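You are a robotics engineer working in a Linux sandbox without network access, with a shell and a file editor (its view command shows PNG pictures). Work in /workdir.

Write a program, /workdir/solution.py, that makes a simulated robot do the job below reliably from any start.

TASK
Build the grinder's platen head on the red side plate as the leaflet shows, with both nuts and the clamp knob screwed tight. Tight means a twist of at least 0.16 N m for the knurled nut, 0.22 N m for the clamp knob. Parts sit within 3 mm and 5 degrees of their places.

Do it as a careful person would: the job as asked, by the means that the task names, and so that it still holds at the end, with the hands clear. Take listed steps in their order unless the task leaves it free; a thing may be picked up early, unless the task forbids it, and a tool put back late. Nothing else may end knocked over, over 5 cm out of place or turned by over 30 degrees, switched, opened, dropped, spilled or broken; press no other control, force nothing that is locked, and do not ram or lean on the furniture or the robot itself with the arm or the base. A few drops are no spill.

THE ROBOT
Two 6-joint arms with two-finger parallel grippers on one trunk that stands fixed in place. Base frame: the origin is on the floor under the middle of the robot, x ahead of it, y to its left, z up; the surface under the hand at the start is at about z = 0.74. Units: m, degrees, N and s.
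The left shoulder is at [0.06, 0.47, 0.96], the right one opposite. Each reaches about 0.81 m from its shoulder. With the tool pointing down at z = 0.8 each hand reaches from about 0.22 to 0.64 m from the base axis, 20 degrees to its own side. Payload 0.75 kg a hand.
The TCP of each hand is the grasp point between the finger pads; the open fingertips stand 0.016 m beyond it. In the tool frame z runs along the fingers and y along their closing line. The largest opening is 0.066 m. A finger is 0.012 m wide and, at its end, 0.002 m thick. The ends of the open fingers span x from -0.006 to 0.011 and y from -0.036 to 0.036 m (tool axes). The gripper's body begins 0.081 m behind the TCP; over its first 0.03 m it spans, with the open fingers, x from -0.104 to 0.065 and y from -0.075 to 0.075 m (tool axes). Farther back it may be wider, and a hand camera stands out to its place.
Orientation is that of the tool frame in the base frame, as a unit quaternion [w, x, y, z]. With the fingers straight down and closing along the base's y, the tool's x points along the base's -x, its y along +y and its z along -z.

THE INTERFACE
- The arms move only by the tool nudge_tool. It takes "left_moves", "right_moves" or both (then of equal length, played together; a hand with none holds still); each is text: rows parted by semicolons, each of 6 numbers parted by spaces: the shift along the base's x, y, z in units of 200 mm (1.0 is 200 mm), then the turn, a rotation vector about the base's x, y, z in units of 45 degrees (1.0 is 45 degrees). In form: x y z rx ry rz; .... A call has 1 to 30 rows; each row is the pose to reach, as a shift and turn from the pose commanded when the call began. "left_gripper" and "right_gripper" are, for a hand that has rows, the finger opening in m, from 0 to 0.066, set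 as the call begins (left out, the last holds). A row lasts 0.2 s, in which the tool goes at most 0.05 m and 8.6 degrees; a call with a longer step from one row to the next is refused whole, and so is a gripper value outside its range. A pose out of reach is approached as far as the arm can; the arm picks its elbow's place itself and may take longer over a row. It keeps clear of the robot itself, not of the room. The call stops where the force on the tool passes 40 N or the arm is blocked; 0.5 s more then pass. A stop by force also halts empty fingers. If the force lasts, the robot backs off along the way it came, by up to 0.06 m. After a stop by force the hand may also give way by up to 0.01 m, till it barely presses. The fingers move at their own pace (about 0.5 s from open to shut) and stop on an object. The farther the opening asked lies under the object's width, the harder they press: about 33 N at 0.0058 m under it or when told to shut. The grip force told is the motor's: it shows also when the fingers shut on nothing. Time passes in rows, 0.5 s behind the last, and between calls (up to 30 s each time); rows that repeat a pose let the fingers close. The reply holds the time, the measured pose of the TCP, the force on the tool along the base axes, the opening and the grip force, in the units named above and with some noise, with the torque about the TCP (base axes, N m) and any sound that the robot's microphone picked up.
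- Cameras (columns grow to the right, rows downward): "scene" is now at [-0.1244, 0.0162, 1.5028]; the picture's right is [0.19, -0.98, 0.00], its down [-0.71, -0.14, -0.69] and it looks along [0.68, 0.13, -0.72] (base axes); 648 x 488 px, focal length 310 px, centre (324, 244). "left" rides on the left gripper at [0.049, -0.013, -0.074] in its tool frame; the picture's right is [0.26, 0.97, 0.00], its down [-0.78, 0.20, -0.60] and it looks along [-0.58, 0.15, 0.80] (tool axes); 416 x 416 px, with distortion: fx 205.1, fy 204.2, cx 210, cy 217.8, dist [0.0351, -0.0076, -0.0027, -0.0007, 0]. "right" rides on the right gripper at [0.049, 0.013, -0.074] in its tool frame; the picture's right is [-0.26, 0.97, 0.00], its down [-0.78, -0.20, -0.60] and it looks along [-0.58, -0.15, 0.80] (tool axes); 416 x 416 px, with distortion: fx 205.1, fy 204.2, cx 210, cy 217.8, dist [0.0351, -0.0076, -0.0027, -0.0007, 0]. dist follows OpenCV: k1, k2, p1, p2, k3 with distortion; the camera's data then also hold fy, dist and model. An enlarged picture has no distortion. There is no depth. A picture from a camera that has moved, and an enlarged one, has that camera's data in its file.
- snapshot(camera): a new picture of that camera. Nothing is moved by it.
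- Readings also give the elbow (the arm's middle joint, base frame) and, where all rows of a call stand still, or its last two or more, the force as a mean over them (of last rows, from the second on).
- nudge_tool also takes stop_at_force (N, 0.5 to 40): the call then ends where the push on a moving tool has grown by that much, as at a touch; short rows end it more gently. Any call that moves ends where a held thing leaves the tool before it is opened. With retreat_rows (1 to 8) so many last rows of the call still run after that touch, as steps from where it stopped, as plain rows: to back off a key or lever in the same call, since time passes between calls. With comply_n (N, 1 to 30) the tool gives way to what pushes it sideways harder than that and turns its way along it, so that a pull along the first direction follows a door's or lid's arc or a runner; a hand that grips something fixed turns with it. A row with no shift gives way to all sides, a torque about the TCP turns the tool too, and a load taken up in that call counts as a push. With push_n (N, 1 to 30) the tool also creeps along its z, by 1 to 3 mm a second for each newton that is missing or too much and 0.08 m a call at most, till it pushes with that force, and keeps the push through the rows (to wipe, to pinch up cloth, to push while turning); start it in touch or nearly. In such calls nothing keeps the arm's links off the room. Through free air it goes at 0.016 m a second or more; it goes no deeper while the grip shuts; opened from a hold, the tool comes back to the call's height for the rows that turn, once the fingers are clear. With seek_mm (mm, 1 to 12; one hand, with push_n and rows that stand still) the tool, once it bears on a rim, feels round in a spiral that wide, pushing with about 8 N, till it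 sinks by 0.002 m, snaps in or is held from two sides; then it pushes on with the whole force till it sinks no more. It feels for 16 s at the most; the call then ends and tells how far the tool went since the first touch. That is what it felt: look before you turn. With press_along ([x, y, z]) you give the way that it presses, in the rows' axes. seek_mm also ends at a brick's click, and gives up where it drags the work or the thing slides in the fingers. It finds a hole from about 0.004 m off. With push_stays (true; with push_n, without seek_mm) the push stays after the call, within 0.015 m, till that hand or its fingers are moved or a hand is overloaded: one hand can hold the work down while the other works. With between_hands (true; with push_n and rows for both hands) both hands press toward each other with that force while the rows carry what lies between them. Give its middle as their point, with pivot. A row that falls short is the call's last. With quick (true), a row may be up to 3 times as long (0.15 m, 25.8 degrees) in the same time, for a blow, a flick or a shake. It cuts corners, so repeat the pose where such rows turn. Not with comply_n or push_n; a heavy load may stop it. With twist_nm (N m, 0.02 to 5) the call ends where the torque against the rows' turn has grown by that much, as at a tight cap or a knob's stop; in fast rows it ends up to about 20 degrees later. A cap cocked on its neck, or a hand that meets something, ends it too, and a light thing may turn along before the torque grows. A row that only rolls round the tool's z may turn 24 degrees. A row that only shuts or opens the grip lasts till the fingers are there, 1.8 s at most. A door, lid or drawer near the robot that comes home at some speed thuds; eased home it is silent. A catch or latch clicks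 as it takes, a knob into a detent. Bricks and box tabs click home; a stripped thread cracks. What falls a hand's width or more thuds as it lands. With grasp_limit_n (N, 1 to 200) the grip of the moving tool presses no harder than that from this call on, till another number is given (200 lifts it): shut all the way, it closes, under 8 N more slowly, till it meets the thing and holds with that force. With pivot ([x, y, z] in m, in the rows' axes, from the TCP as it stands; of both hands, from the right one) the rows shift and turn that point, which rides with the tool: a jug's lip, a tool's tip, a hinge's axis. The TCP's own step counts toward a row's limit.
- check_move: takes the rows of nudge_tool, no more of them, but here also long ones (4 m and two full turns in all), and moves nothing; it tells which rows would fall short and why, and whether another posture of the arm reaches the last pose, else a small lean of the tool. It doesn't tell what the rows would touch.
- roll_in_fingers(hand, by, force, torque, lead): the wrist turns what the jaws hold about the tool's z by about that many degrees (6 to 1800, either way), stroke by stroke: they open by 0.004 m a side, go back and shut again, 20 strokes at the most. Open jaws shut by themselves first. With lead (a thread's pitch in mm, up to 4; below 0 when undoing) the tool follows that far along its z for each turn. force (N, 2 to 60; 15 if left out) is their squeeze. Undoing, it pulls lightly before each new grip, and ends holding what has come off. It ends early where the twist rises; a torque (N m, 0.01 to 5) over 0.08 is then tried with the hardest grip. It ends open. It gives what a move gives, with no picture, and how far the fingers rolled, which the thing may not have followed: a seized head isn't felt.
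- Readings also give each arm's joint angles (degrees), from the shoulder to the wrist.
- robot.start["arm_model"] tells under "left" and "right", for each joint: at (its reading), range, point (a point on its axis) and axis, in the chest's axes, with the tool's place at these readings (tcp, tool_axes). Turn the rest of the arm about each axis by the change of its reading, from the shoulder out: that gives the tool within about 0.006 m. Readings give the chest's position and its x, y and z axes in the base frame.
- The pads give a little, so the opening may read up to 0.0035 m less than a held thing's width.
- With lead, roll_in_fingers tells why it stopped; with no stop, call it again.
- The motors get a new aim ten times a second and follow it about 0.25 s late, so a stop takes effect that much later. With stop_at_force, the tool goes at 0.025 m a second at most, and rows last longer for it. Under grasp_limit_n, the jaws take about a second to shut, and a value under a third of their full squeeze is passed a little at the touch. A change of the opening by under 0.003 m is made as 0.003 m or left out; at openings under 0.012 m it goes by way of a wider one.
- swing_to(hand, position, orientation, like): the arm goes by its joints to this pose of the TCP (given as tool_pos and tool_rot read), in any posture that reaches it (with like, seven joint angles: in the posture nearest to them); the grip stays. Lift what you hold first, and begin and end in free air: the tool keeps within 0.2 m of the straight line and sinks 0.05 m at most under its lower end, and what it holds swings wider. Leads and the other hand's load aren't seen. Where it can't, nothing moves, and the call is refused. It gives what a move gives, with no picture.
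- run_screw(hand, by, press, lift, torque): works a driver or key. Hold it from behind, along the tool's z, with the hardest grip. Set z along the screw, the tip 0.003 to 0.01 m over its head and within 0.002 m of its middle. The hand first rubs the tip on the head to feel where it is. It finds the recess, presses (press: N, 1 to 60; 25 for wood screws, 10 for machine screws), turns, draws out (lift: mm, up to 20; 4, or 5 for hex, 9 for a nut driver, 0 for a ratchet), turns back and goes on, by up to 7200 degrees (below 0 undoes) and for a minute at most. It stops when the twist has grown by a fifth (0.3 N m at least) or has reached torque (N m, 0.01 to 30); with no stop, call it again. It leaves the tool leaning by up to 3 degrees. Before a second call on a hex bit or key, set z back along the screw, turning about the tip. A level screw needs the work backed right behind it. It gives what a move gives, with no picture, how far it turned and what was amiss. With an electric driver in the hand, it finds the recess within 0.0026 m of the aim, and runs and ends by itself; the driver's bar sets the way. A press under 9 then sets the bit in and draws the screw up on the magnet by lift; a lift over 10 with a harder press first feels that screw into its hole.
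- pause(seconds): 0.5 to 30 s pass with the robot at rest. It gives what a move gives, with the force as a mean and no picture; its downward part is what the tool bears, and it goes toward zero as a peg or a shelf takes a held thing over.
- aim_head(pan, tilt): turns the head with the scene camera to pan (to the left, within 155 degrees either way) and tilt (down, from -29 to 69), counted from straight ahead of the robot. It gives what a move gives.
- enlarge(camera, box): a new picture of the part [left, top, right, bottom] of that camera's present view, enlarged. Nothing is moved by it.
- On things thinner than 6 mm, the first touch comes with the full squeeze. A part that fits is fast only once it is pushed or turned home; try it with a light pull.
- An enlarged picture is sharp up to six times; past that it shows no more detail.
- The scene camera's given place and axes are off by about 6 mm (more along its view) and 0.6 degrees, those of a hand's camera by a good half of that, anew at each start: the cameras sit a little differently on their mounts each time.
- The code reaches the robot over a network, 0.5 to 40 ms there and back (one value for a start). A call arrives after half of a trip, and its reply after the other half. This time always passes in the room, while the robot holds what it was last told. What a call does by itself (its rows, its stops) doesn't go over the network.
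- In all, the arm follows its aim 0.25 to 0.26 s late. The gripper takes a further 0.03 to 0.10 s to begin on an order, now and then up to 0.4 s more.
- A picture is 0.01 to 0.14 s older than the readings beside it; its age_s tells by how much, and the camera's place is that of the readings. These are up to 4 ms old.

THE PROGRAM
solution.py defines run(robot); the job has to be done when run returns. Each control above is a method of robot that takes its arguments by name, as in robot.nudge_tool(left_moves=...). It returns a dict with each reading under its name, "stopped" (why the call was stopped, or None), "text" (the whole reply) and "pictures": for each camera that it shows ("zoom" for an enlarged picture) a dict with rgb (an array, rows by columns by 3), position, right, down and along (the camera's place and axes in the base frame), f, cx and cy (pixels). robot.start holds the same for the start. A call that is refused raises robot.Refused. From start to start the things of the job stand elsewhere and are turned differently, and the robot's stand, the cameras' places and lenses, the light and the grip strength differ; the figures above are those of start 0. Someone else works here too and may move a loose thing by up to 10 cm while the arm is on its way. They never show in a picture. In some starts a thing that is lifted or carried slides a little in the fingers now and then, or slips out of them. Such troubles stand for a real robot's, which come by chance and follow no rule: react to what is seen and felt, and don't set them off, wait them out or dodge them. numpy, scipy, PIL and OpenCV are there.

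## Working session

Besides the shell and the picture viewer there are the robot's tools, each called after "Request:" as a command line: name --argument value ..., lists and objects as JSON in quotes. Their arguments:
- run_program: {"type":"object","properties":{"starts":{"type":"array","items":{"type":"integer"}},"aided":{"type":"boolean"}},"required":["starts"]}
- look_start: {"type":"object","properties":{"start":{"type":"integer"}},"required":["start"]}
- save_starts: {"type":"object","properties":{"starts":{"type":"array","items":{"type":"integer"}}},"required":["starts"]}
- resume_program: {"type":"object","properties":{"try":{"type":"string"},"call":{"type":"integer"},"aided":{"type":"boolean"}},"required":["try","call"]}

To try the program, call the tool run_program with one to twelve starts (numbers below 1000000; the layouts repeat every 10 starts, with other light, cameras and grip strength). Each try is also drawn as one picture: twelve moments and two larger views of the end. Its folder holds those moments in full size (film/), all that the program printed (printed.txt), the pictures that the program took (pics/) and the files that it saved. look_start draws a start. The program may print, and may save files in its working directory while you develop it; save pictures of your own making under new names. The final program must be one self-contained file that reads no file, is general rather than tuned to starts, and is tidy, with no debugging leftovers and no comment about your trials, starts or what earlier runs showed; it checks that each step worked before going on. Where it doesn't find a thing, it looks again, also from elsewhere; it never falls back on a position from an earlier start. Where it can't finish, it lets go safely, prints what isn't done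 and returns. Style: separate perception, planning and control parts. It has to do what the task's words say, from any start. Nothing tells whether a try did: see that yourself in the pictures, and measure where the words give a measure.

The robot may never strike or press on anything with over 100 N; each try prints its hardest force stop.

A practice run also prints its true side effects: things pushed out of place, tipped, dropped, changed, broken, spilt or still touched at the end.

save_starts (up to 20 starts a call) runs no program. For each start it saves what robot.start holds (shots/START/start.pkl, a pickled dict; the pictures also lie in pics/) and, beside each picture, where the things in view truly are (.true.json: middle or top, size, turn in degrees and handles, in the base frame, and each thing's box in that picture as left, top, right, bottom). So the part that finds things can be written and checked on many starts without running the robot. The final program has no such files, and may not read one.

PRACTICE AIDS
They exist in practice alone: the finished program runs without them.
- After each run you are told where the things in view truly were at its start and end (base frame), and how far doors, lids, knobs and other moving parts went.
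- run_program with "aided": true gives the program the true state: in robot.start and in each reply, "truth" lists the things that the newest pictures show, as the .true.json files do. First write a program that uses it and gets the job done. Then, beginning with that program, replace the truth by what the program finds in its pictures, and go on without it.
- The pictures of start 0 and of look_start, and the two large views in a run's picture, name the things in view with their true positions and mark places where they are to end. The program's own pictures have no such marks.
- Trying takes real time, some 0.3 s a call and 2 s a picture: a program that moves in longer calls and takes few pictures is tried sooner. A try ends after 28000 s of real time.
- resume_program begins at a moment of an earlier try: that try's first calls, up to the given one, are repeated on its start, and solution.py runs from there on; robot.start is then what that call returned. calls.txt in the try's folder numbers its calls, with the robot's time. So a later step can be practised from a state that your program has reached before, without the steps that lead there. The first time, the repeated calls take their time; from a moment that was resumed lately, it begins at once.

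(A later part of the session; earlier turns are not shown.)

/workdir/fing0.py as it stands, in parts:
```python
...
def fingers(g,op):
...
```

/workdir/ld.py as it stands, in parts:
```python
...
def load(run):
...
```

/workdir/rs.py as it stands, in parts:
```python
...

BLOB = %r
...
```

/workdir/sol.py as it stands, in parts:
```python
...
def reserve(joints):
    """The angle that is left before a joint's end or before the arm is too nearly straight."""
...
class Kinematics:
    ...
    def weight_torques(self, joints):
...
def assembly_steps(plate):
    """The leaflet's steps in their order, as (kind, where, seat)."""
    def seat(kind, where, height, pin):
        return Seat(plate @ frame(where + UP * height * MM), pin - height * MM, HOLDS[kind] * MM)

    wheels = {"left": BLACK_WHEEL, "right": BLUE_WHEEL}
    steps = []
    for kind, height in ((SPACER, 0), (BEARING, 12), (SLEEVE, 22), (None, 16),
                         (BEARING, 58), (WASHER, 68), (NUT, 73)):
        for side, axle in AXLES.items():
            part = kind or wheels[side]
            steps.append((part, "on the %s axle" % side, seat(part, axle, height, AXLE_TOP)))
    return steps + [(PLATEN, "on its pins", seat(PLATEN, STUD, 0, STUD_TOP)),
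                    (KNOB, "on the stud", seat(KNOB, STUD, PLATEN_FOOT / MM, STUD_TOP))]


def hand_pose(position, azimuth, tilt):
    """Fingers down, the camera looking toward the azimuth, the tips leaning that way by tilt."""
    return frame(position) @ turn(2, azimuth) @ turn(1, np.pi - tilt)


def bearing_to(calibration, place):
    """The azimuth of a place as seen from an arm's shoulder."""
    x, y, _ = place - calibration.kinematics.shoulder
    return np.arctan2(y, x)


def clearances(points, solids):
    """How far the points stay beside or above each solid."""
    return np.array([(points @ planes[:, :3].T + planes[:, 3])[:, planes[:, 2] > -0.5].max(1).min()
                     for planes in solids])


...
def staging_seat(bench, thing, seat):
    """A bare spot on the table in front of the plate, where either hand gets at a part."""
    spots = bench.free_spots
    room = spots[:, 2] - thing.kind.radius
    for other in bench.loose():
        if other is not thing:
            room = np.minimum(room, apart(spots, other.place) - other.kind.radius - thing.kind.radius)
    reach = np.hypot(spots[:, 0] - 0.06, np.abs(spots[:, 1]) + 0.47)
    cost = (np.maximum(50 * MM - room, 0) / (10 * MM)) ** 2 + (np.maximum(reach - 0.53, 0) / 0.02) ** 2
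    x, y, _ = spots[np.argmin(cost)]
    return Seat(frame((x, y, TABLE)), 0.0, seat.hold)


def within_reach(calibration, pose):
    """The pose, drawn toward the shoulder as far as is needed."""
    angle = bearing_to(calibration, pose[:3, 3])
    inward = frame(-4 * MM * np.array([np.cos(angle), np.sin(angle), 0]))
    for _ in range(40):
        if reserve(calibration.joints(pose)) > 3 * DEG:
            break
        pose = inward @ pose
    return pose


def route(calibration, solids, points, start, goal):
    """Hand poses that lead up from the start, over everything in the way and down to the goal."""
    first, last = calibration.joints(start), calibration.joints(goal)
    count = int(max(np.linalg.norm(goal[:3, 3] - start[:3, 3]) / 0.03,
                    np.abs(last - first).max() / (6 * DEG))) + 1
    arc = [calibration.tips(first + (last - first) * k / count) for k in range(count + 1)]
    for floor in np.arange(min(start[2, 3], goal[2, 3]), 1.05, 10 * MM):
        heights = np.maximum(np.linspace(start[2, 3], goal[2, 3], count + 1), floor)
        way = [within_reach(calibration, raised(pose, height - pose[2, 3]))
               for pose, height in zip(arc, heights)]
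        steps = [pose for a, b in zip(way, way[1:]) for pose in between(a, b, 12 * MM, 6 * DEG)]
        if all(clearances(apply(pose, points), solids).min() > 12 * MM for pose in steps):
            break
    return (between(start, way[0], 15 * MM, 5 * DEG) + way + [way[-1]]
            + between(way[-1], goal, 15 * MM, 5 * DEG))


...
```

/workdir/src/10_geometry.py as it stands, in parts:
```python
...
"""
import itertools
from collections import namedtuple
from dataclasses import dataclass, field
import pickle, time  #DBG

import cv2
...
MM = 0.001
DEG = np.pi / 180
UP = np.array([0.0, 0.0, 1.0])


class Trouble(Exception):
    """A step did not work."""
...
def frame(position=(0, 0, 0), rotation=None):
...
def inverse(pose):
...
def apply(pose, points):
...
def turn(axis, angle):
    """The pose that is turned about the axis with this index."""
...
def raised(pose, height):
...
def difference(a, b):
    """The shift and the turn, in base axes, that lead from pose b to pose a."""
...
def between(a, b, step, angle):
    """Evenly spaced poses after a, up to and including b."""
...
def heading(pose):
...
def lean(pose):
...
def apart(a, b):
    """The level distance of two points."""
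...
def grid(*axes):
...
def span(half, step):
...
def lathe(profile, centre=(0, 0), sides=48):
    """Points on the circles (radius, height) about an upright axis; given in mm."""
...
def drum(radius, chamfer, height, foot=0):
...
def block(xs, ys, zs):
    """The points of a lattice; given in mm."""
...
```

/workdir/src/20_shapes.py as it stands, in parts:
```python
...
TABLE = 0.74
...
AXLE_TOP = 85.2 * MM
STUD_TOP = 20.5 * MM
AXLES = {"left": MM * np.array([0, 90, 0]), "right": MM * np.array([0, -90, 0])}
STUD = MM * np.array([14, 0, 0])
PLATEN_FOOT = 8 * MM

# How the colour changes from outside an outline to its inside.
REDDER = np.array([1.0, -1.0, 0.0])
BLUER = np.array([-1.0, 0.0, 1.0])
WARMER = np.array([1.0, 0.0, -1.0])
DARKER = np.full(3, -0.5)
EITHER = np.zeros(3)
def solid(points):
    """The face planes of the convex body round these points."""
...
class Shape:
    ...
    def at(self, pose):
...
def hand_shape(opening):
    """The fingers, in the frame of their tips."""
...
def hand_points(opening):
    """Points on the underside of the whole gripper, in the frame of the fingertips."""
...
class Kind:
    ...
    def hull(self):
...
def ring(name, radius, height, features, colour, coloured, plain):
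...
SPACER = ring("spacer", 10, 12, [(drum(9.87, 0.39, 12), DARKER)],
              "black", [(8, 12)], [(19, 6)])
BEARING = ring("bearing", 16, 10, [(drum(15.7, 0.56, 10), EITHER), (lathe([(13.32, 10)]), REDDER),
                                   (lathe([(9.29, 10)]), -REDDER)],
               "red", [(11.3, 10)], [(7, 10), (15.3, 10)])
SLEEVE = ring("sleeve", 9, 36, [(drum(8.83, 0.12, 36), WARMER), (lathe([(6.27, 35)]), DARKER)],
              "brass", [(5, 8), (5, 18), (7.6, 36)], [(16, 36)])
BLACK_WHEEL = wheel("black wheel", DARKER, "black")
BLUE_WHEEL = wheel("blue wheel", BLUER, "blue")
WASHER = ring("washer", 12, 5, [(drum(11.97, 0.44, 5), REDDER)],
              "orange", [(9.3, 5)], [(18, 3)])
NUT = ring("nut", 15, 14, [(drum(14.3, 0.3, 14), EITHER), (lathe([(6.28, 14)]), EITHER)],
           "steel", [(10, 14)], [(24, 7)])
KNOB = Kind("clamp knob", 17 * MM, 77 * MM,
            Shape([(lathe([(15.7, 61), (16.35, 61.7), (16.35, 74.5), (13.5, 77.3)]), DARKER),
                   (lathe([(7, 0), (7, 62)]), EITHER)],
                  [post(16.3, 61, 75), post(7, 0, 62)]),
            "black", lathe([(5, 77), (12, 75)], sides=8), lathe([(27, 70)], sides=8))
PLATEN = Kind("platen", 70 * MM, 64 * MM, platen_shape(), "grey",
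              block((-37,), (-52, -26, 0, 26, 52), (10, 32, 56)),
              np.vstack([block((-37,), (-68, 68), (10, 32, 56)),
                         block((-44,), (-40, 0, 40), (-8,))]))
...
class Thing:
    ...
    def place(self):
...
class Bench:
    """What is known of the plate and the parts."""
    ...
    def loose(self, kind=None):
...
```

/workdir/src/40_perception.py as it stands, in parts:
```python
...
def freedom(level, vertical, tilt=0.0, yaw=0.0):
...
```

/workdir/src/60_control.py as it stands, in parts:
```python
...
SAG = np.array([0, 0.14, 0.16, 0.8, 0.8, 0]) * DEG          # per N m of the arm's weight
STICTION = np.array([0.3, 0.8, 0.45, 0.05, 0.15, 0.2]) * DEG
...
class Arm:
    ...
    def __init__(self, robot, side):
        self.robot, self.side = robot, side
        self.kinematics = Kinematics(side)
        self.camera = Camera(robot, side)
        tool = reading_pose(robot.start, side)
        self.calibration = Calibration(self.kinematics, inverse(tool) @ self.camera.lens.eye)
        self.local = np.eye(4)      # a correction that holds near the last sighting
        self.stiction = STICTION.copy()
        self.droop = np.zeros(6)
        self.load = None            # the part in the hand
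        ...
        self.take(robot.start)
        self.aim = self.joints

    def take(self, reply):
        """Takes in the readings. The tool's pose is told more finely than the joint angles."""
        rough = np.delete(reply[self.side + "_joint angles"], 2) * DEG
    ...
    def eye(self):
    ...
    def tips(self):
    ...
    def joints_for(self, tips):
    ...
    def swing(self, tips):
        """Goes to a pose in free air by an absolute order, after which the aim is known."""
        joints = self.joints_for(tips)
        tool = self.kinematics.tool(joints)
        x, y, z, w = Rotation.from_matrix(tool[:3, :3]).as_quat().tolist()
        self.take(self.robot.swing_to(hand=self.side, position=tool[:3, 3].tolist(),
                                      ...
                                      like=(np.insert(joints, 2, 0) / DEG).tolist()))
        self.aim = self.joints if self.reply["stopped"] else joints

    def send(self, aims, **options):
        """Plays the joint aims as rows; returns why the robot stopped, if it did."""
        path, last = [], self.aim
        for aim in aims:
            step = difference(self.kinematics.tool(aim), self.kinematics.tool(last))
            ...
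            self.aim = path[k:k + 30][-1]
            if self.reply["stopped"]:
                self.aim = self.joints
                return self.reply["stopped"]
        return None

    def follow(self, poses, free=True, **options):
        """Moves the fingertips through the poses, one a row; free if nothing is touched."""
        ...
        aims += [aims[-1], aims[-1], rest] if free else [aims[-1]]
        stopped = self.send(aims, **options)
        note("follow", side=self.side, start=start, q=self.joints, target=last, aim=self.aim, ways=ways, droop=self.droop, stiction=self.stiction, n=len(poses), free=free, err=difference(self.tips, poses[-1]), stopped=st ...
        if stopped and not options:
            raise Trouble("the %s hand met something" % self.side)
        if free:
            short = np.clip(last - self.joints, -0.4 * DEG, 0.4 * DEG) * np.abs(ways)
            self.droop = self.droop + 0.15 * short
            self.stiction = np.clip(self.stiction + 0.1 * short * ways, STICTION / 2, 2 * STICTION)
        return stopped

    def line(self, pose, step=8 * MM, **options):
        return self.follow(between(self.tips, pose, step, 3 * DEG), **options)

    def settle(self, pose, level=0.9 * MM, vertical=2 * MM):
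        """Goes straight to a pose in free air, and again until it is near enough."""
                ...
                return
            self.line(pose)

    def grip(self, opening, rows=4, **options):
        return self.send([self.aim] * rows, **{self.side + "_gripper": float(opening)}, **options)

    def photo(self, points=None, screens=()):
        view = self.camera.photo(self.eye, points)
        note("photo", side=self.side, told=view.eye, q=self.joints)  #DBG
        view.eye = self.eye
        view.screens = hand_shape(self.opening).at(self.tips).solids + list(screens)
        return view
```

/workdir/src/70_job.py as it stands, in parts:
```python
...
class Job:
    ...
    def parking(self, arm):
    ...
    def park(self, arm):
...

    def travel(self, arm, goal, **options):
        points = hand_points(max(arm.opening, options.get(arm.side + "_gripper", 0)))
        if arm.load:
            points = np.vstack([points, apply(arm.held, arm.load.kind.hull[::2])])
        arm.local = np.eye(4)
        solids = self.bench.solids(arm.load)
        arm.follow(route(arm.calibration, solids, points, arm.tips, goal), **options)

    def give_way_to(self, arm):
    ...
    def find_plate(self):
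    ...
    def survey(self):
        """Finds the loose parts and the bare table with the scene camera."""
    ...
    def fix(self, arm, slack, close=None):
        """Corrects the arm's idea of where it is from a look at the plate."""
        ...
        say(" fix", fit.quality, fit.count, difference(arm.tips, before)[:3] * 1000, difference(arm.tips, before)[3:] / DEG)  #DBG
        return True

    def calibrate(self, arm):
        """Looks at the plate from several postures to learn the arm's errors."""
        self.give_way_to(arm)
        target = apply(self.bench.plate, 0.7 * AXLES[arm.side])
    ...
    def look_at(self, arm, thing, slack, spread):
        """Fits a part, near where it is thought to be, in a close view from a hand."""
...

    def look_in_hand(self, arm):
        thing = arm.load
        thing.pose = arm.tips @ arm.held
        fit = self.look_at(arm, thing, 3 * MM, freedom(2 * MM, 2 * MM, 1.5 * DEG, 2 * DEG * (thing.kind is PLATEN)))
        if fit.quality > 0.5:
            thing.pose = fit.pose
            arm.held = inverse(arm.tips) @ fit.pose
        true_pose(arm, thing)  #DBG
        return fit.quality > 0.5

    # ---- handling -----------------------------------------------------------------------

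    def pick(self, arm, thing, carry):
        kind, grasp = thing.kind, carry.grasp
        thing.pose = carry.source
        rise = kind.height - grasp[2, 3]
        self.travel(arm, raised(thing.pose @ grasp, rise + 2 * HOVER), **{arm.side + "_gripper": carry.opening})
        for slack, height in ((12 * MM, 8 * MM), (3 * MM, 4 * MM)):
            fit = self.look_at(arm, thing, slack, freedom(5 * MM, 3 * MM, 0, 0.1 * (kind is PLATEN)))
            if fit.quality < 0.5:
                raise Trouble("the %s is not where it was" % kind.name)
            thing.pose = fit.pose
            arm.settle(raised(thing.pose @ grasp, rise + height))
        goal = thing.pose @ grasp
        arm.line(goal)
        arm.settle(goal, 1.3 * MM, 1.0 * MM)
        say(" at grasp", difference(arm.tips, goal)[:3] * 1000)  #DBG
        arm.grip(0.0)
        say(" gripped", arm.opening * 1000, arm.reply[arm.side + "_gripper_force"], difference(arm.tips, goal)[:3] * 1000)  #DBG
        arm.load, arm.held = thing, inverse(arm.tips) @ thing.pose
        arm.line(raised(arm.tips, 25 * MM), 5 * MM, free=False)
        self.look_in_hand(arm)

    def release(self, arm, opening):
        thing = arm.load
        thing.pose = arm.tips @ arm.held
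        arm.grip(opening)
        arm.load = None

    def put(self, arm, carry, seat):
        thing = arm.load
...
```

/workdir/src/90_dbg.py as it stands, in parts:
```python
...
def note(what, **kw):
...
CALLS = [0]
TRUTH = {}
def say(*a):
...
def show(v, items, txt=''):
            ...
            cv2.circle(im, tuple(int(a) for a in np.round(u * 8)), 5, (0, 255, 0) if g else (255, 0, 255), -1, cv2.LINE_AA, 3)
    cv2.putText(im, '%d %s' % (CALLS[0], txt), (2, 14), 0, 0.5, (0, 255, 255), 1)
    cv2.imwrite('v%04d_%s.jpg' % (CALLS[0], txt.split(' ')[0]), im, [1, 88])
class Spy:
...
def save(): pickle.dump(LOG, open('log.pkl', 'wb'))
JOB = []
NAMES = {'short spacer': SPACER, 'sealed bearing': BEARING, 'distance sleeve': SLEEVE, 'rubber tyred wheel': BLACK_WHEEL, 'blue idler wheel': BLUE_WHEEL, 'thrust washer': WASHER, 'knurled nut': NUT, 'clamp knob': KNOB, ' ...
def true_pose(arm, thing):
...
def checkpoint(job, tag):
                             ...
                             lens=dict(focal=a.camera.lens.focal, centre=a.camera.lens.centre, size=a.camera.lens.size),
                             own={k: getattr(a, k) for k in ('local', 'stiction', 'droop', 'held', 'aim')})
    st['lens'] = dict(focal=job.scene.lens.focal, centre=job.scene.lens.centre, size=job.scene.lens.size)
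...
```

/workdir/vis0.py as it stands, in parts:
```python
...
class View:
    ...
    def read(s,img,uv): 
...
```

View /workdir/pics/m.png

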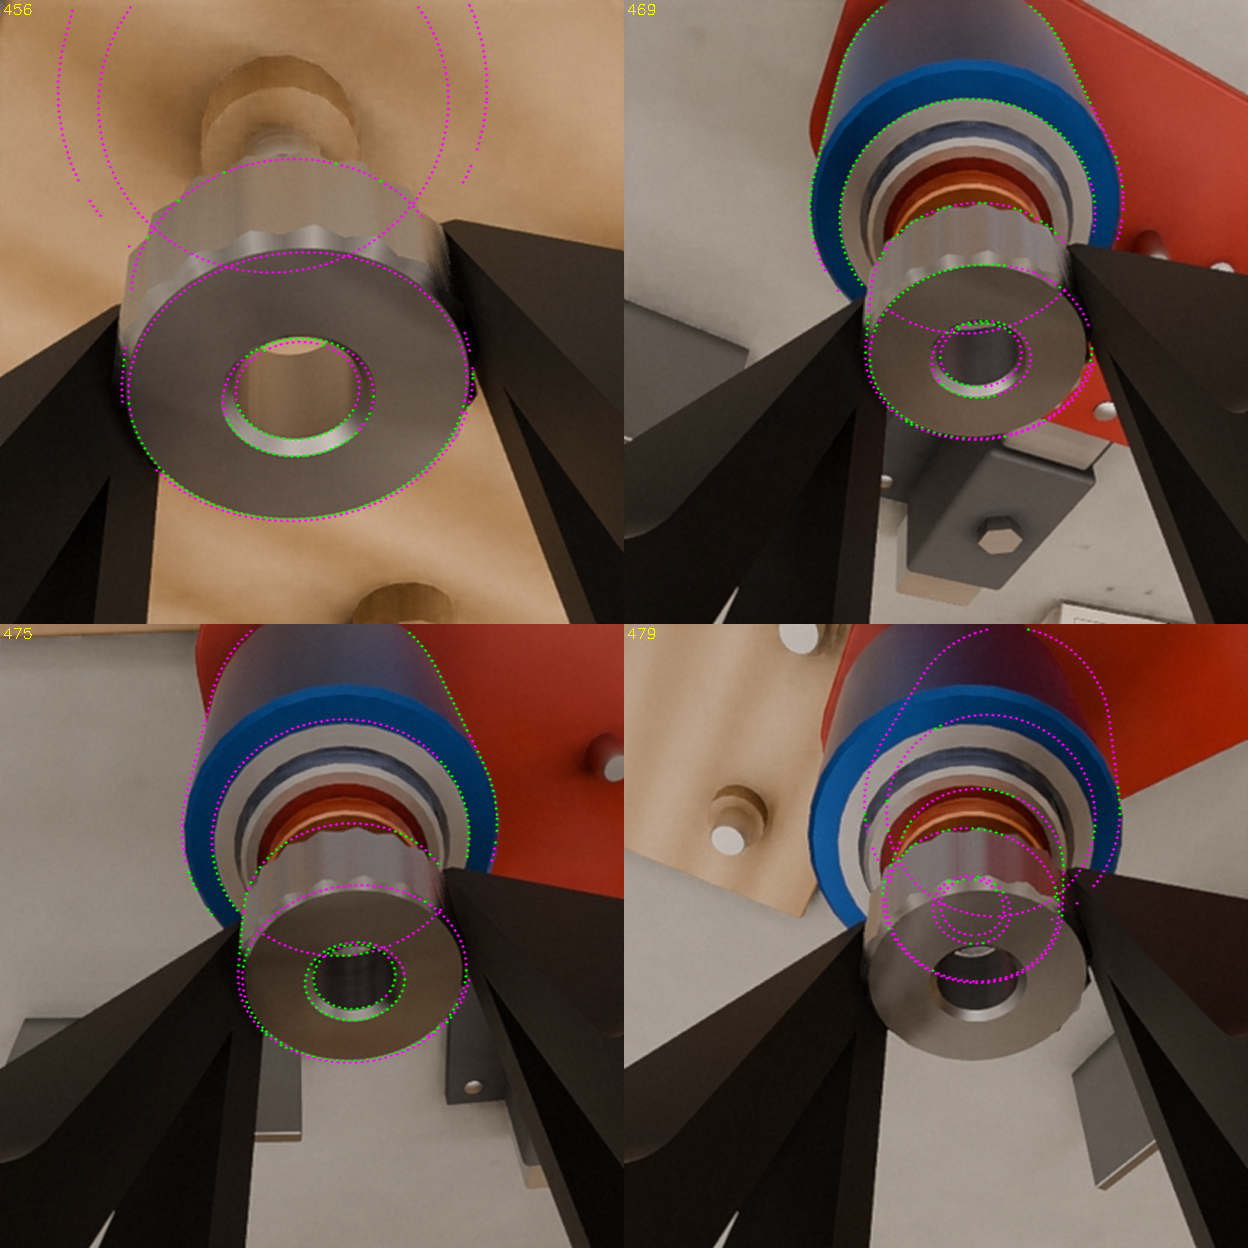

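```bash
cd /workdir && python3 - <<'EOF'
def sub(path, old, new):
    s=open(path).read(); assert s.count(old)==1,(path,old,s.count(old)); open(path,'w').write(s.replace(old,new))
P='src/20_shapes.py'
sub(P,'''WARMER = np.array([1.0, 0.0, -1.0])''','''YELLOWER = np.array([0.0, 1.0, -1.0])''')
sub(P,'(drum(8.83, 0.12, 36), WARMER)','(drum(8.83, 0.12, 36), YELLOWER)')
sub(P,'''NUT = ring("nut", 15, 14, [(drum(14.3, 0.3, 14), EITHER), (lathe([(6.28, 14)]), EITHER)],
''','''NUT = ring("nut", 15, 14, [(drum(14.5, 1, 14), EITHER), (lathe([(14.05, 14)]), EITHER),
                           (lathe([(6.28, 14)]), EITHER)],
''')
EOF
cat > src/50_planning.py <<'EOF'
# ======================================================================================
# Planning
# ======================================================================================

WIDEST = 0.066
HOVER = 16 * MM
CRUISE = TABLE + 105 * MM       # above every loose part
LONGEST_STROKE = 150 * DEG

# The pitch of a thread, how far a part runs down it and the twist that makes the part tight.
Thread = namedtuple("Thread", "pitch travel torque")
THREADS = {NUT: Thread(1.5 * MM, 9.5 * MM, 0.16), KNOB: Thread(1.25 * MM, 10 * MM, 0.22)}

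# How high above a part's underside the fingertips hold it.
HOLDS = {SPACER: 3.5 * MM, BEARING: 2.5 * MM, SLEEVE: 20 * MM, BLACK_WHEEL: 26 * MM,
         BLUE_WHEEL: 26 * MM, WASHER: 0, NUT: 2.5 * MM, KNOB: 63 * MM, PLATEN: 42 * MM}

# A goal for a part: its pose there, how far above that it starts onto its pin, and its thread.
Seat = namedtuple("Seat", "pose entry thread")

# How a hand carries a part: the part's poses at both ends; the hand's pose in the part's frame
# as the fingers shut and as they hold it; their opening; the angle of one stroke of screwing.
Carry = namedtuple("Carry", "cost side source goal approach grasp opening stroke")


def assembly_steps(plate):
    """The leaflet's steps in their order, as (kind, where, seat)."""
    def seat(kind, where, height, pin):
        return Seat(plate @ frame(where + UP * height), pin - height, THREADS.get(kind))

    wheels = {"left": BLACK_WHEEL, "right": BLUE_WHEEL}
    steps = []
    for kind, height in ((SPACER, 0), (BEARING, 12), (SLEEVE, 22), (None, 16),
                         (BEARING, 58), (WASHER, 68), (NUT, 73.3)):
        for side, axle in AXLES.items():
            part = kind or wheels[side]
            steps.append((part, "on the %s axle" % side, seat(part, axle, height * MM, AXLE_TOP)))
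    return steps + [(PLATEN, "on its pins", seat(PLATEN, STUD, 0, STUD_TOP)),
                    (KNOB, "on the stud", seat(KNOB, STUD, PLATEN_FOOT, STUD_TOP))]


def grip_width(kind):
    return 6 * MM if kind is PLATEN else 2 * kind.radius


def hand_pose(position, azimuth, tilt):
    """Fingers down, the camera looking toward the azimuth, the tips leaning that way by tilt."""
    return frame(position) @ turn(2, azimuth) @ turn(1, np.pi - tilt)


def bearing_to(calibration, place):
    """The azimuth of a place as seen from an arm's shoulder."""
    x, y, _ = place - calibration.kinematics.shoulder
    return np.arctan2(y, x)


def clearances(points, solids):
    """How far the points stay beside or above each solid."""
    return np.array([(points @ planes[:, :3].T + planes[:, 3])[:, planes[:, 2] > -0.5].max(1).min()
                     for planes in solids])


class Planner:
    """Finds the least awkward way for one arm to carry one part to a seat."""

    def __init__(self, side, calibration, bench, thing):
        self.side, self.calibration, self.thing = side, calibration, thing
        self.solids = bench.solids(thing)
        self.opening = min(max(grip_width(thing.kind) + 14 * MM, 32 * MM), WIDEST)
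        self.points = hand_points(self.opening)

    def cost(self, pose, rise, ease):
        """How awkward a hand pose is, with the way up from it; ease is the reserve to aim at."""
        spare = min(reserve(self.calibration.joints(raised(pose, height))) for height in (0, rise))
        if spare < 4 * DEG:
            return np.inf
        body = apply(pose, self.points)
        gaps = np.r_[clearances(body, self.solids), body[body[:, 2] > pose[2, 3] + 0.01, 2].min() - TABLE]
        crowding = (np.maximum(10 * MM - gaps, 0) / (2 * MM)) ** 2
        overhang = max(body[:, 0].max() - max(pose[0, 3] + 0.04, 0.62), 0)
        return crowding.sum() + (max(ease - spare, 0) / (6 * DEG)) ** 2 + (overhang / 0.025) ** 2

    def take_cost(self, pose):
        return self.cost(pose, self.thing.kind.height - HOLDS[self.thing.kind] + 2 * HOVER, 22 * DEG)

    def put_cost(self, pose, seat):
        return self.cost(pose, seat.entry + HOVER, (36 if seat.entry else 22) * DEG)

    def headings(self, place):
        """A round part's frames at a place, from clockwise round, each with a cost for its turn."""
        return [(frame(place) @ turn(2, bearing_to(self.calibration, place) + aside),
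                 (aside / (60 * DEG)) ** 2) for aside in span(120 * DEG, 10 * DEG)]

    def best_goal(self, grasp, seat):
        """The cost, the pose and the stroke for a round part at its seat."""
        headings = self.headings(seat.pose[:3, 3])
        costs = np.array([self.put_cost(pose @ grasp, seat) + extra for pose, extra in headings])
        counts = range(4, int(round(LONGEST_STROKE / (10 * DEG))) + 1) if seat.thread else (0,)
        cost, last, count = min((costs[k - count:k + 1].max() + (count and (20 / count) ** 2), k, count)
                                for count in counts for k in range(count, len(costs)))
        return cost, headings[last][0], count * 10 * DEG

    def ring_plans(self, seat):
        kind, best = self.thing.kind, np.inf
        pad = min((kind.height - HOLDS[kind]) / 2, 6 * MM)
        for tilt in np.array([0, 8, 15, 22, 29, 36, -10]) * DEG:
            if (tilt / (10 * DEG)) ** 2 > best:
                continue
            grasp = hand_pose((pad * np.tan(tilt), 0, HOLDS[kind] + 4 * MM * abs(np.sin(tilt))), 0, tilt)
            take, source = min(((self.take_cost(pose @ grasp) + extra, pose)
                                for pose, extra in self.headings(self.thing.place)), key=first)
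            put, goal, stroke = self.best_goal(grasp, seat)
            cost = take + put + (tilt / (10 * DEG)) ** 2
            best = min(best, cost)
            yield Carry(cost, self.side, source, goal, grasp, grasp, self.opening, stroke)

    def platen_plans(self, seat):
        """The fingers pinch the platen's face; to reach farther, they may tip it as they shut."""
        pinch, source = np.array([PLATEN_FACE, 0, HOLDS[PLATEN]]), self.thing.pose
        for azimuth, tilt in grid((90, -90), (-10, 0, 10, 20, 30, 40, 48)) * DEG:
            grasp = hand_pose(pinch, azimuth, tilt)
            put = self.put_cost(seat.pose @ grasp, seat) + (tilt / (15 * DEG)) ** 2
            for tip in np.array([0, 7, 14, 21, 28]) * DEG:
                approach = frame(pinch) @ turn(1, -tip) @ frame(-pinch) @ grasp
                cost = put + self.take_cost(source @ approach) + (tip / (5 * DEG)) ** 2
                yield Carry(cost, self.side, source, seat.pose, approach, grasp, self.opening, 0.0)

    def plan(self, seat):
        plans = self.platen_plans if self.thing.kind is PLATEN else self.ring_plans
        return min(plans(seat), key=first)


def staging_seat(bench, thing):
    """A bare spot on the table in front of the plate, where either hand gets at a part."""
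    spots = bench.free_spots
    room = spots[:, 2] - thing.kind.radius
    for other in bench.loose():
        if other is not thing:
            room = np.minimum(room, apart(spots, other.place) - other.kind.radius - thing.kind.radius)
    reach = np.hypot(spots[:, 0] - 0.06, np.abs(spots[:, 1]) + 0.47)
    cost = (np.maximum(50 * MM - room, 0) / (10 * MM)) ** 2 + (np.maximum(reach - 0.53, 0) / 0.02) ** 2
    x, y, _ = spots[np.argmin(cost)]
    return Seat(frame((x, y, TABLE)), 0.0, None)


def choose_carry(calibrations, bench, kind, seat):
    """Which part goes next, how and where to: to the seat, or first to a spot on the way."""
    options = []
    for thing in bench.loose(kind):
        staging = staging_seat(bench, thing)
        staged = Thing(kind, staging.pose)
        others = Bench(bench.plate, [other for other in bench.things if other is not thing])
        onward = min(Planner(side, calibration, others, staged).plan(seat).cost
                     for side, calibration in calibrations.items())
        for side, calibration in calibrations.items():
            planner = Planner(side, calibration, bench, thing)
            direct, halfway = planner.plan(seat), planner.plan(staging)
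            options += [(direct.cost, thing, direct, seat),
                        (halfway.cost + onward + 25, thing, halfway, staging)]
    cost, thing, carry, goal = min(options, key=first)
    if not np.isfinite(cost):
        raise Trouble("no hand reaches the %s" % kind.name)
    return thing, carry, goal


def within_reach(calibration, pose):
    """The pose, drawn toward the shoulder as far as is needed."""
    angle = bearing_to(calibration, pose[:3, 3])
    inward = frame(-4 * MM * np.array([np.cos(angle), np.sin(angle), 0]))
    for _ in range(40):
        if reserve(calibration.joints(pose)) > 3 * DEG:
            break
        pose = inward @ pose
    return pose


def route(calibration, solids, points, start, goal):
    """Hand poses that lead up from the start, over everything in the way and down to the goal."""
    begin, end = calibration.joints(start), calibration.joints(goal)
    count = int(max(np.linalg.norm(goal[:3, 3] - start[:3, 3]) / 0.03,
                    np.abs(end - begin).max() / (6 * DEG))) + 1
    arc = [calibration.tips(begin + (end - begin) * k / count) for k in range(count + 1)]
    hang = max(pose[2, 3] - apply(pose, points)[:, 2].min() for pose in arc)
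    for floor in np.arange(CRUISE + hang, 1.08, 10 * MM):
        heights = np.maximum(np.linspace(start[2, 3], goal[2, 3], count + 1), floor)
        way = [within_reach(calibration, raised(pose, height - pose[2, 3]))
               for pose, height in zip(arc, heights)]
        steps = [pose for a, b in zip(way, way[1:]) for pose in between(a, b, 12 * MM, 6 * DEG)]
        if all(clearances(apply(pose, points), solids).min() > 12 * MM for pose in steps):
            break
    return (between(start, way[0], 15 * MM, 5 * DEG) + way + [way[-1]]
            + between(way[-1], goal, 15 * MM, 5 * DEG))
EOF
python3 - <<'EOF'
def sub(path, old, new):
    s=open(path).read(); assert s.count(old)==1,(path,old,s.count(old)); open(path,'w').write(s.replace(old,new))
sub('/workdir/src/20_shapes.py','PLATEN_FOOT = 8 * MM\n','PLATEN_FOOT = 8 * MM\nPLATEN_FACE = -36.35 * MM\n')
sub('/workdir/src/10_geometry.py','import itertools\n','')
sub('/workdir/src/10_geometry.py','from dataclasses import dataclass, field\n','from dataclasses import dataclass, field\nfrom operator import itemgetter\n')
sub('/workdir/src/10_geometry.py','UP = np.array([0.0, 0.0, 1.0])\n','UP = np.array([0.0, 0.0, 1.0])\nfirst = itemgetter(0)\n')
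P='/workdir/src/60_control.py'
sub(P,'''        self.aim = self.joints

    def take''','''        self.aim = self.joints
        self.sure = False           # whether the aim is known to be the robot's own

    def take''')
sub(P,'''        joints = self.joints_for(tips)
        tool =''','''        joints = self.joints_for(tips)
        joints = joints - SAG * self.kinematics.weight_torques(joints)
        tool =''')
sub(P,'''        self.aim = self.joints if self.reply["stopped"] else joints
''','''        self.sure = not self.reply["stopped"]
        self.aim = joints if self.sure else self.joints
''')
sub(P,'''            if self.reply["stopped"]:
                self.aim = self.joints
''','''            self.sure &= "out of reach" not in self.reply["text"]
            if self.reply["stopped"]:
                self.aim, self.sure = self.joints, False
''')
sub(P,'''        if free:
            short''','''        if free and self.sure:
            short''')
sub(P,'''                return
            self.line(pose)
''','''                return True
            self.line(pose)
        self.sure = False
        return error < 3
''')
sub(P,'''        note("photo", side=self.side, told=view.eye, q=self.joints)  #DBG
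        view.eye = self.eye
        view.screens = hand_shape(self.opening).at(self.tips).solids + list(screens)
''','''        view.eye = self.eye
        view.screens = hand_shape(self.opening).at(self.tips).solids + list(screens)
''')
P='/workdir/src/70_job.py'
s=open(P).read()
a=s.index('    def look_in_hand(self, arm):')
s=s[:a]+'''    def look_in_hand(self, arm):
        """Measures how the part lies in the fingers."""
        thing = arm.load
        thing.pose = arm.tips @ arm.held
        self.check_grip(arm)
        yaw = 2 * DEG * (thing.kind is PLATEN)
        for slack, spread in ((3 * MM, freedom(2 * MM, 2 * MM, 1.5 * DEG, yaw)),
                              (8 * MM, freedom(5 * MM, 5 * MM, 6 * DEG, 2 * yaw))):
            fit = self.look_at(arm, thing, slack, spread)
            if fit.quality > 0.55:
                thing.pose = fit.pose
                arm.held = inverse(arm.tips) @ fit.pose
                true_pose(arm, thing)  #DBG
                return
        raise Trouble("the %s is not seen in the fingers" % thing.kind.name)

    def look_at_seat(self, arm, thing):
        """How far above where it should be a part is seen, or None if it is not seen there."""
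        fit = self.look_at(arm, thing, 3 * MM, freedom(2 * MM, 4 * MM))
        true_pose(None, thing)  #DBG
        if fit.quality > 0.55 and fit.count > 25 and apart(fit.pose[:3, 3], thing.place) < 3 * MM:
            return fit.pose[2, 3] - thing.place[2]
        return None

    # ---- handling -----------------------------------------------------------------------

    def check_grip(self, arm):
        kind = arm.load.kind
        if not -5 * MM < arm.opening - grip_width(kind) < 3 * MM:
            raise Trouble("the %s is not held properly" % kind.name)

    def pick(self, arm, thing, carry):
        kind = thing.kind
        thing.pose = carry.source
        rise = kind.height - HOLDS[kind]
        self.travel(arm, raised(thing.pose @ carry.approach, rise + 2 * HOVER), carry.opening)
        for slack, height in ((12 * MM, 8 * MM), (3 * MM, 4 * MM)):
            fit = self.look_at(arm, thing, slack, freedom(5 * MM, 3 * MM, 0, 0.1 * (kind is PLATEN)))
            if fit.quality < 0.5:
                raise Trouble("the %s is not where it was" % kind.name)
            thing.pose = fit.pose
            arm.settle(raised(thing.pose @ carry.approach, rise + height), 1.2 * MM, 3 * MM)
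        goal = thing.pose @ carry.approach
        arm.line(goal)
        there = arm.settle(goal, 1.3 * MM, max(1.0 * MM, kind.height / 20))
        say(" at grasp", difference(arm.tips, goal)[:3] * 1000)  #DBG
        if not there:
            raise Trouble("the fingers did not get round the %s" % kind.name)
        arm.grip(0.0)
        say(" gripped", arm.opening * 1000, arm.reply[arm.side + "_gripper_force"], difference(arm.tips, goal)[:3] * 1000)  #DBG
        arm.load, arm.held = thing, inverse(arm.tips) @ goal @ inverse(carry.grasp)
        self.check_grip(arm)
        arm.line(raised(arm.tips, 25 * MM), 5 * MM, free=False)
        self.look_in_hand(arm)

    def release(self, arm, opening):
        thing = arm.load
        thing.pose = arm.tips @ arm.held
        arm.grip(opening)
        arm.load = None

    def lower(self, arm, goal, start, end):
        """Lowers the part to a height over its goal, unless it binds; returns where it got to."""
        for height in np.linspace(start, end, int(np.ceil((start - end) / (13 * MM))) + 1)[1:]:
            target = raised(goal, height) @ inverse(arm.held)
            arm.line(target, 3 * MM, free=False)
            miss = difference(arm.tips, target)
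            say("  lower", height * 1000, miss[:3] * 1000, arm.opening * 1000)  #DBG
            if miss[2] > 6 * MM or np.linalg.norm(miss[:2]) > 4 * MM:
                break
        return height + miss[2]

    def enter(self, arm, carry, seat):
        """Brings the part over its pin and starts it onto that; returns its height then."""
        def hand_at(height):
            return raised(carry.goal, height) @ inverse(arm.held)

        self.travel(arm, hand_at(seat.entry + HOVER))
        for _ in range(4):
            self.fix(arm, 4 * MM, apply(seat.pose, block((-35, 35), (-35, 35), (-10, seat.entry / MM))))
            self.look_in_hand(arm)
            arm.settle(hand_at(seat.entry + 4 * MM))
            say(" at entry", difference(arm.tips, hand_at(seat.entry + 4 * MM))[:3] * 1000)  #DBG
            true_pose(arm, arm.load)  #DBG
            depth = 6 * MM if seat.thread else 9 * MM
            height = self.lower(arm, carry.goal, seat.entry + 4 * MM, seat.entry - depth)
            if seat.entry - height > (0.8 * MM if seat.thread else 4.5 * MM):
                return height
            arm.line(hand_at(seat.entry + HOVER), 5 * MM)
        raise Trouble("the %s does not go on" % arm.load.kind.name)

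    def stroke(self, arm, carry, height, drop):
        """Turns the held part clockwise; returns the torque readings along the way."""
        torques = []
        for shares in np.array_split(np.linspace(0, 1, int(carry.stroke / (6 * DEG)) + 1)[1:], 3):
            arm.follow([raised(carry.goal, height - share * drop) @ turn(2, -share * carry.stroke)
                        @ inverse(arm.held) for share in shares], free=False)
            torques.append(arm.reply[arm.side + "_ft_torque"][2])
        return np.array(torques)

    def screw(self, arm, carry, seat):
        """Runs the held part down its thread, stroke by stroke, until it is tight."""
        thing, thread = arm.load, seat.thread
        drop = thread.pitch * carry.stroke / (2 * np.pi)
        height, readings, firm = thread.travel, [], 0
        for count in range(int(1.5 * thread.travel / drop) + 6):
            press = (4 if count < 2 else 1.5) * MM
            readings.append(self.stroke(arm, carry, height - press, min(drop, height)))
            twists = readings[-1] - np.percentile(readings, 35, axis=0)
            firm = firm + 1 if np.sort(twists)[1:].mean() > thread.torque else 0
            height = max(height - drop, 0.0)
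            say("  stroke", count, height * 1000, np.round(readings[-1], 2).tolist(), firm, arm.opening * 1000, [(t['centre'], t['yaw'], t['tilt']) for t in TRUTH.get('now', []) if NAMES.get(t['name']) is thing.kind and apart(t['centre'], seat.pose[:3, 3]) < 0.03])  #DBG
            self.release(arm, carry.opening)
            thing.pose = raised(carry.goal, height)
            arm.follow([thing.pose @ turn(2, angle) @ carry.grasp
                        for angle in np.linspace(-carry.stroke, 0, int(carry.stroke / (7 * DEG)) + 2)])
            if firm >= 2 or count % 4 == 0:
                above = self.look_at_seat(arm, thing)
                if above is None:
                    raise Trouble("the %s came off its thread" % thing.kind.name)
                if firm >= 2 and height + above < 3 * MM:
                    return
                if abs(above) > 2.5 * MM:
                    height = max(height + above, 0.0)
                    thing.pose = raised(carry.goal, height)
            arm.settle(thing.pose @ carry.grasp, 1.5 * MM, 2.5 * MM)
            arm.grip(0.0)
            arm.load, arm.held = thing, inverse(carry.grasp)
            self.check_grip(arm)
        self.release(arm, carry.opening)
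        raise Trouble("the %s did not come tight" % thing.kind.name)

    def put(self, arm, carry, seat):
        thing = arm.load
        if seat.entry:
            height = self.enter(arm, carry, seat)
        else:
            height = HOVER
            self.travel(arm, raised(carry.goal, height) @ inverse(arm.held))
            self.look_in_hand(arm)
        if seat.thread:
            self.screw(arm, carry, seat)
        else:
            self.lower(arm, carry.goal, height, -1.5 * MM)
            self.release(arm, carry.opening)
        top = max(thing.kind.height, seat.entry) + carry.goal[2, 3]
        arm.line(raised(arm.tips, top + HOVER - arm.tips[2, 3]), 10 * MM)
        thing.pose = carry.goal
        if seat.entry:
            above = self.look_at_seat(arm, thing)
            if above is None or above > 3.5 * MM:
                raise Trouble("the %s is not seated" % thing.kind.name)
            thing.fitted = True

    def recover(self):
        """Lets go, gets the hands clear and looks for the loose parts anew."""
        for arm in self.arms.values():
            if arm.load:
                self.release(arm, min(max(arm.opening, grip_width(arm.load.kind)) + 14 * MM, WIDEST))
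            if arm.tips[2, 3] < 0.93:
                arm.line(within_reach(arm.calibration, raised(arm.tips, 0.93 - arm.tips[2, 3])))
        self.survey()

    def bring(self, kind, seat):
        calibrations = {side: arm.calibration for side, arm in self.arms.items()}
        for _ in range(6):
            try:
                if not self.bench.loose(kind):
                    raise Trouble("no %s was found" % kind.name)
                thing, carry, goal = choose_carry(calibrations, self.bench, kind, seat)
                arm = self.arms[carry.side]
                say("CARRY", kind.name, carry.side, "cost", float(carry.cost), "tilt", 180 - lean(carry.grasp) / DEG, 180 - lean(carry.approach) / DEG, "from", carry.source[:3, 3] * 1000, heading(carry.source) / DEG, "to", carry.goal[:3, 3] * 1000, heading(carry.goal) / DEG, "stroke", carry.stroke / DEG)  #DBG
                self.give_way_to(arm)
                self.pick(arm, thing, carry)
                self.put(arm, carry, goal)
                if thing.fitted:
                    return
            except Trouble as trouble:
                say("TROUBLE", trouble)  #DBG
                print(CALLS[0], trouble)  #DBG
                checkpoint(self, 'trouble')  #DBG
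                self.recover()
        raise Trouble("it failed too often")

    def prepare(self):
        for arm in self.arms.values():
            arm.swing(self.parking(arm))
        self.find_plate()
        self.survey()
        for arm in self.arms.values():
            self.calibrate(arm)

    def assemble(self):
        steps = assembly_steps(self.bench.plate)
        for kind, where, seat in steps[len(self.bench.things) - len(self.bench.loose()):]:
            checkpoint(self, kind.name.replace(' ', ''))  #DBG
            self.bring(kind, seat)
        checkpoint(self, 'end')  #DBG
        for arm in self.arms.values():
            self.park(arm)


def run(robot):
    robot = Spy(robot)  #DBG
    job = Job(robot)
    JOB[:] = [job]  #DBG
    try:
        job.prepare()
        job.assemble()
    except Trouble as trouble:
        print("Not done:", trouble)
    finally:  #DBG
        save()  #DBG
'''
s=s.replace('''    def travel(self, arm, goal, **options):
        points = hand_points(max(arm.opening, options.get(arm.side + "_gripper", 0)))
        if arm.load:
            points = np.vstack([points, apply(arm.held, arm.load.kind.hull[::2])])
        arm.local = np.eye(4)
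        solids = self.bench.solids(arm.load)
        arm.follow(route(arm.calibration, solids, points, arm.tips, goal), **options)
''','''    def travel(self, arm, goal, opening=None):
        points = hand_points(max(arm.opening, opening or 0))
        if arm.load:
            points = np.vstack([points, apply(arm.held, arm.load.kind.hull[::2])])
        arm.local = np.eye(4)
        if not arm.sure:
            arm.swing(within_reach(arm.calibration, raised(arm.tips, 20 * MM)))
        arm.follow(route(arm.calibration, self.bench.solids(arm.load), points, arm.tips, goal), opening=opening)
''')
open(P,'w').write(s)
P='/workdir/src/60_control.py'
sub(P,'''    def send(self, aims, **options):
        """Plays the joint aims as rows; returns why the robot stopped, if it did."""
        path, last = [], self.aim
''','''    def send(self, aims, opening=None):
        """Plays the joint aims as rows."""
        options = {} if opening is None else {self.side + "_gripper": float(opening)}
        path, last = [], self.aim
''')
sub(P,'''                return self.reply["stopped"]
        return None

    def follow(self, poses, free=True, **options):''','''                raise Trouble("the %s hand was stopped: %s" % (self.side, self.reply["stopped"]))

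    def follow(self, poses, free=True, opening=None):''')
sub(P,'stopped = self.send(aims, **options)','self.send(aims, opening)')
sub(P,', stopped=stopped, reply=self.reply, opt=options)',', reply=self.reply)')
sub(P,'''        if stopped and not options:
            raise Trouble("the %s hand met something" % self.side)
''','')
sub(P,'''2 * STICTION)
        return stopped
''','''2 * STICTION)
''')
sub(P,'''    def line(self, pose, step=8 * MM, **options):
        return self.follow(between(self.tips, pose, step, 3 * DEG), **options)''','''    def line(self, pose, step=8 * MM, free=True):
        self.follow(between(self.tips, pose, step, 3 * DEG), free)''')
sub(P,'''    def grip(self, opening, rows=4, **options):
        return self.send([self.aim] * rows, **{self.side + "_gripper": float(opening)}, **options)''','''    def grip(self, opening):
        self.send([self.aim] * 4, opening)''')
P='/workdir/src/90_dbg.py'
sub(P,"""    cv2.putText(im, '%d %s'""","""    note('view', tag=txt, eye=v.eye, focal=v.focal, centre=v.centre, screens=v.screens if 'part' in txt else None, poses=[p for _, p in items])
    cv2.putText(im, '%d %s'""")
sub(P,"('local', 'stiction', 'droop', 'held', 'aim')","('local', 'stiction', 'droop', 'held', 'aim', 'sure')")
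EOF
grep -n "first\b" src/40_perception.py | head; cat > x5.py <<'EOF'
def main(job):
    for a in job.arms.values(): a.sure = True
    job.assemble()
EOF
python3 rs.py 014_start0 443 x5.py
```

```text
95:    first, second = points[hull], points[np.roll(hull, -1)]
96:    sides = view.project(second) - view.project(first)
102:    share = share * first[k, 2:] / (share * first[k, 2:] + (1 - share) * second[k, 2:])
103:    return first[k] * (1 - share) + second[k] * share, sides[k, ::-1] * [1, -1] / lengths[k, None]
/workdir/runs/014_start0/ck0443_end.pkl
```

Request:
resume_program --try "014_start0" --call 443 --aided true

```text
start 0: the program ran to its end; ended at 1503 s after 391 calls; force stops 0; side effects: none; picture: runs/018_start0/film.png
truly, at the start (base frame, m): short spacer middle [0.409, 0.233, 0.763], turned -96.0 degrees; sealed bearing middle [0.422, 0.357, 0.762], turned -96.0 degrees; distance sleeve middle [0.452, -0.095, 0.775], turned -93.0 degrees; rubber tyred wheel middle [0.382, -0.292, 0.764], turned -77.0 degrees; sealed bearing middle [0.484, 0.35, 0.762], turned -96.0 degrees; thrust washer middle [0.546, 0.344, 0.759], turned -96.0 degrees; short spacer middle [0.471, 0.227, 0.763], turned -96.0 degrees; sealed bearing middle [0.416, 0.295, 0.762], turned -96.0 degrees; distance sleeve middle [0.449, -0.157, 0.775], turned -93.0 degrees; blue idler wheel middle [0.639, -0.301, 0.764], turned -71.0 degrees; sealed bearing middle [0.478, 0.289, 0.762], turned -96.0 degrees; thrust washer middle [0.539, 0.282, 0.759], turned -96.0 degrees; flat platen middle [0.652, -0.174, 0.772], turned -96.0 degrees; knurled nut middle [0.391, -0.092, 0.764], turned -93.0 degrees; knurled nut middle [0.387, -0.154, 0.764], turned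 -93.0 degrees; clamp knob middle [0.533, 0.221, 0.795], turned -96.0 degrees
truly, at the end (base frame, m): rubber tyred wheel middle [0.49, 0.09, 0.836], turned -22.0 degrees; thrust washer middle [0.49, -0.09, 0.867], turned -127.0 degrees; sealed bearing middle [0.49, -0.09, 0.859], turned -147.0 degrees; blue idler wheel middle [0.49, -0.09, 0.836], turned -84.0 degrees; sealed bearing middle [0.49, 0.09, 0.859], turned -114.0 degrees; thrust washer middle [0.49, 0.09, 0.867], turned -75.0 degrees; flat platen middle [0.652, -0.174, 0.772], turned -96.0 degrees; knurled nut middle [0.49, 0.09, 0.877], turned -26.0 degrees; knurled nut middle [0.49, -0.09, 0.877], turned -46.0 degrees; clamp knob middle [0.533, 0.221, 0.795], turned -96.0 degrees; bearing board middle [0.477, 0.289, 0.755], turned -96.0 degrees
788 the right hand was stopped: stopped in row 5 (right hand): the held thing left the tool; the commanded pose is now the measured one
799 no nut was found
806 no nut was found
813 no nut was found
820 no nut was found
827 no nut was found
Not done: it failed too often
```

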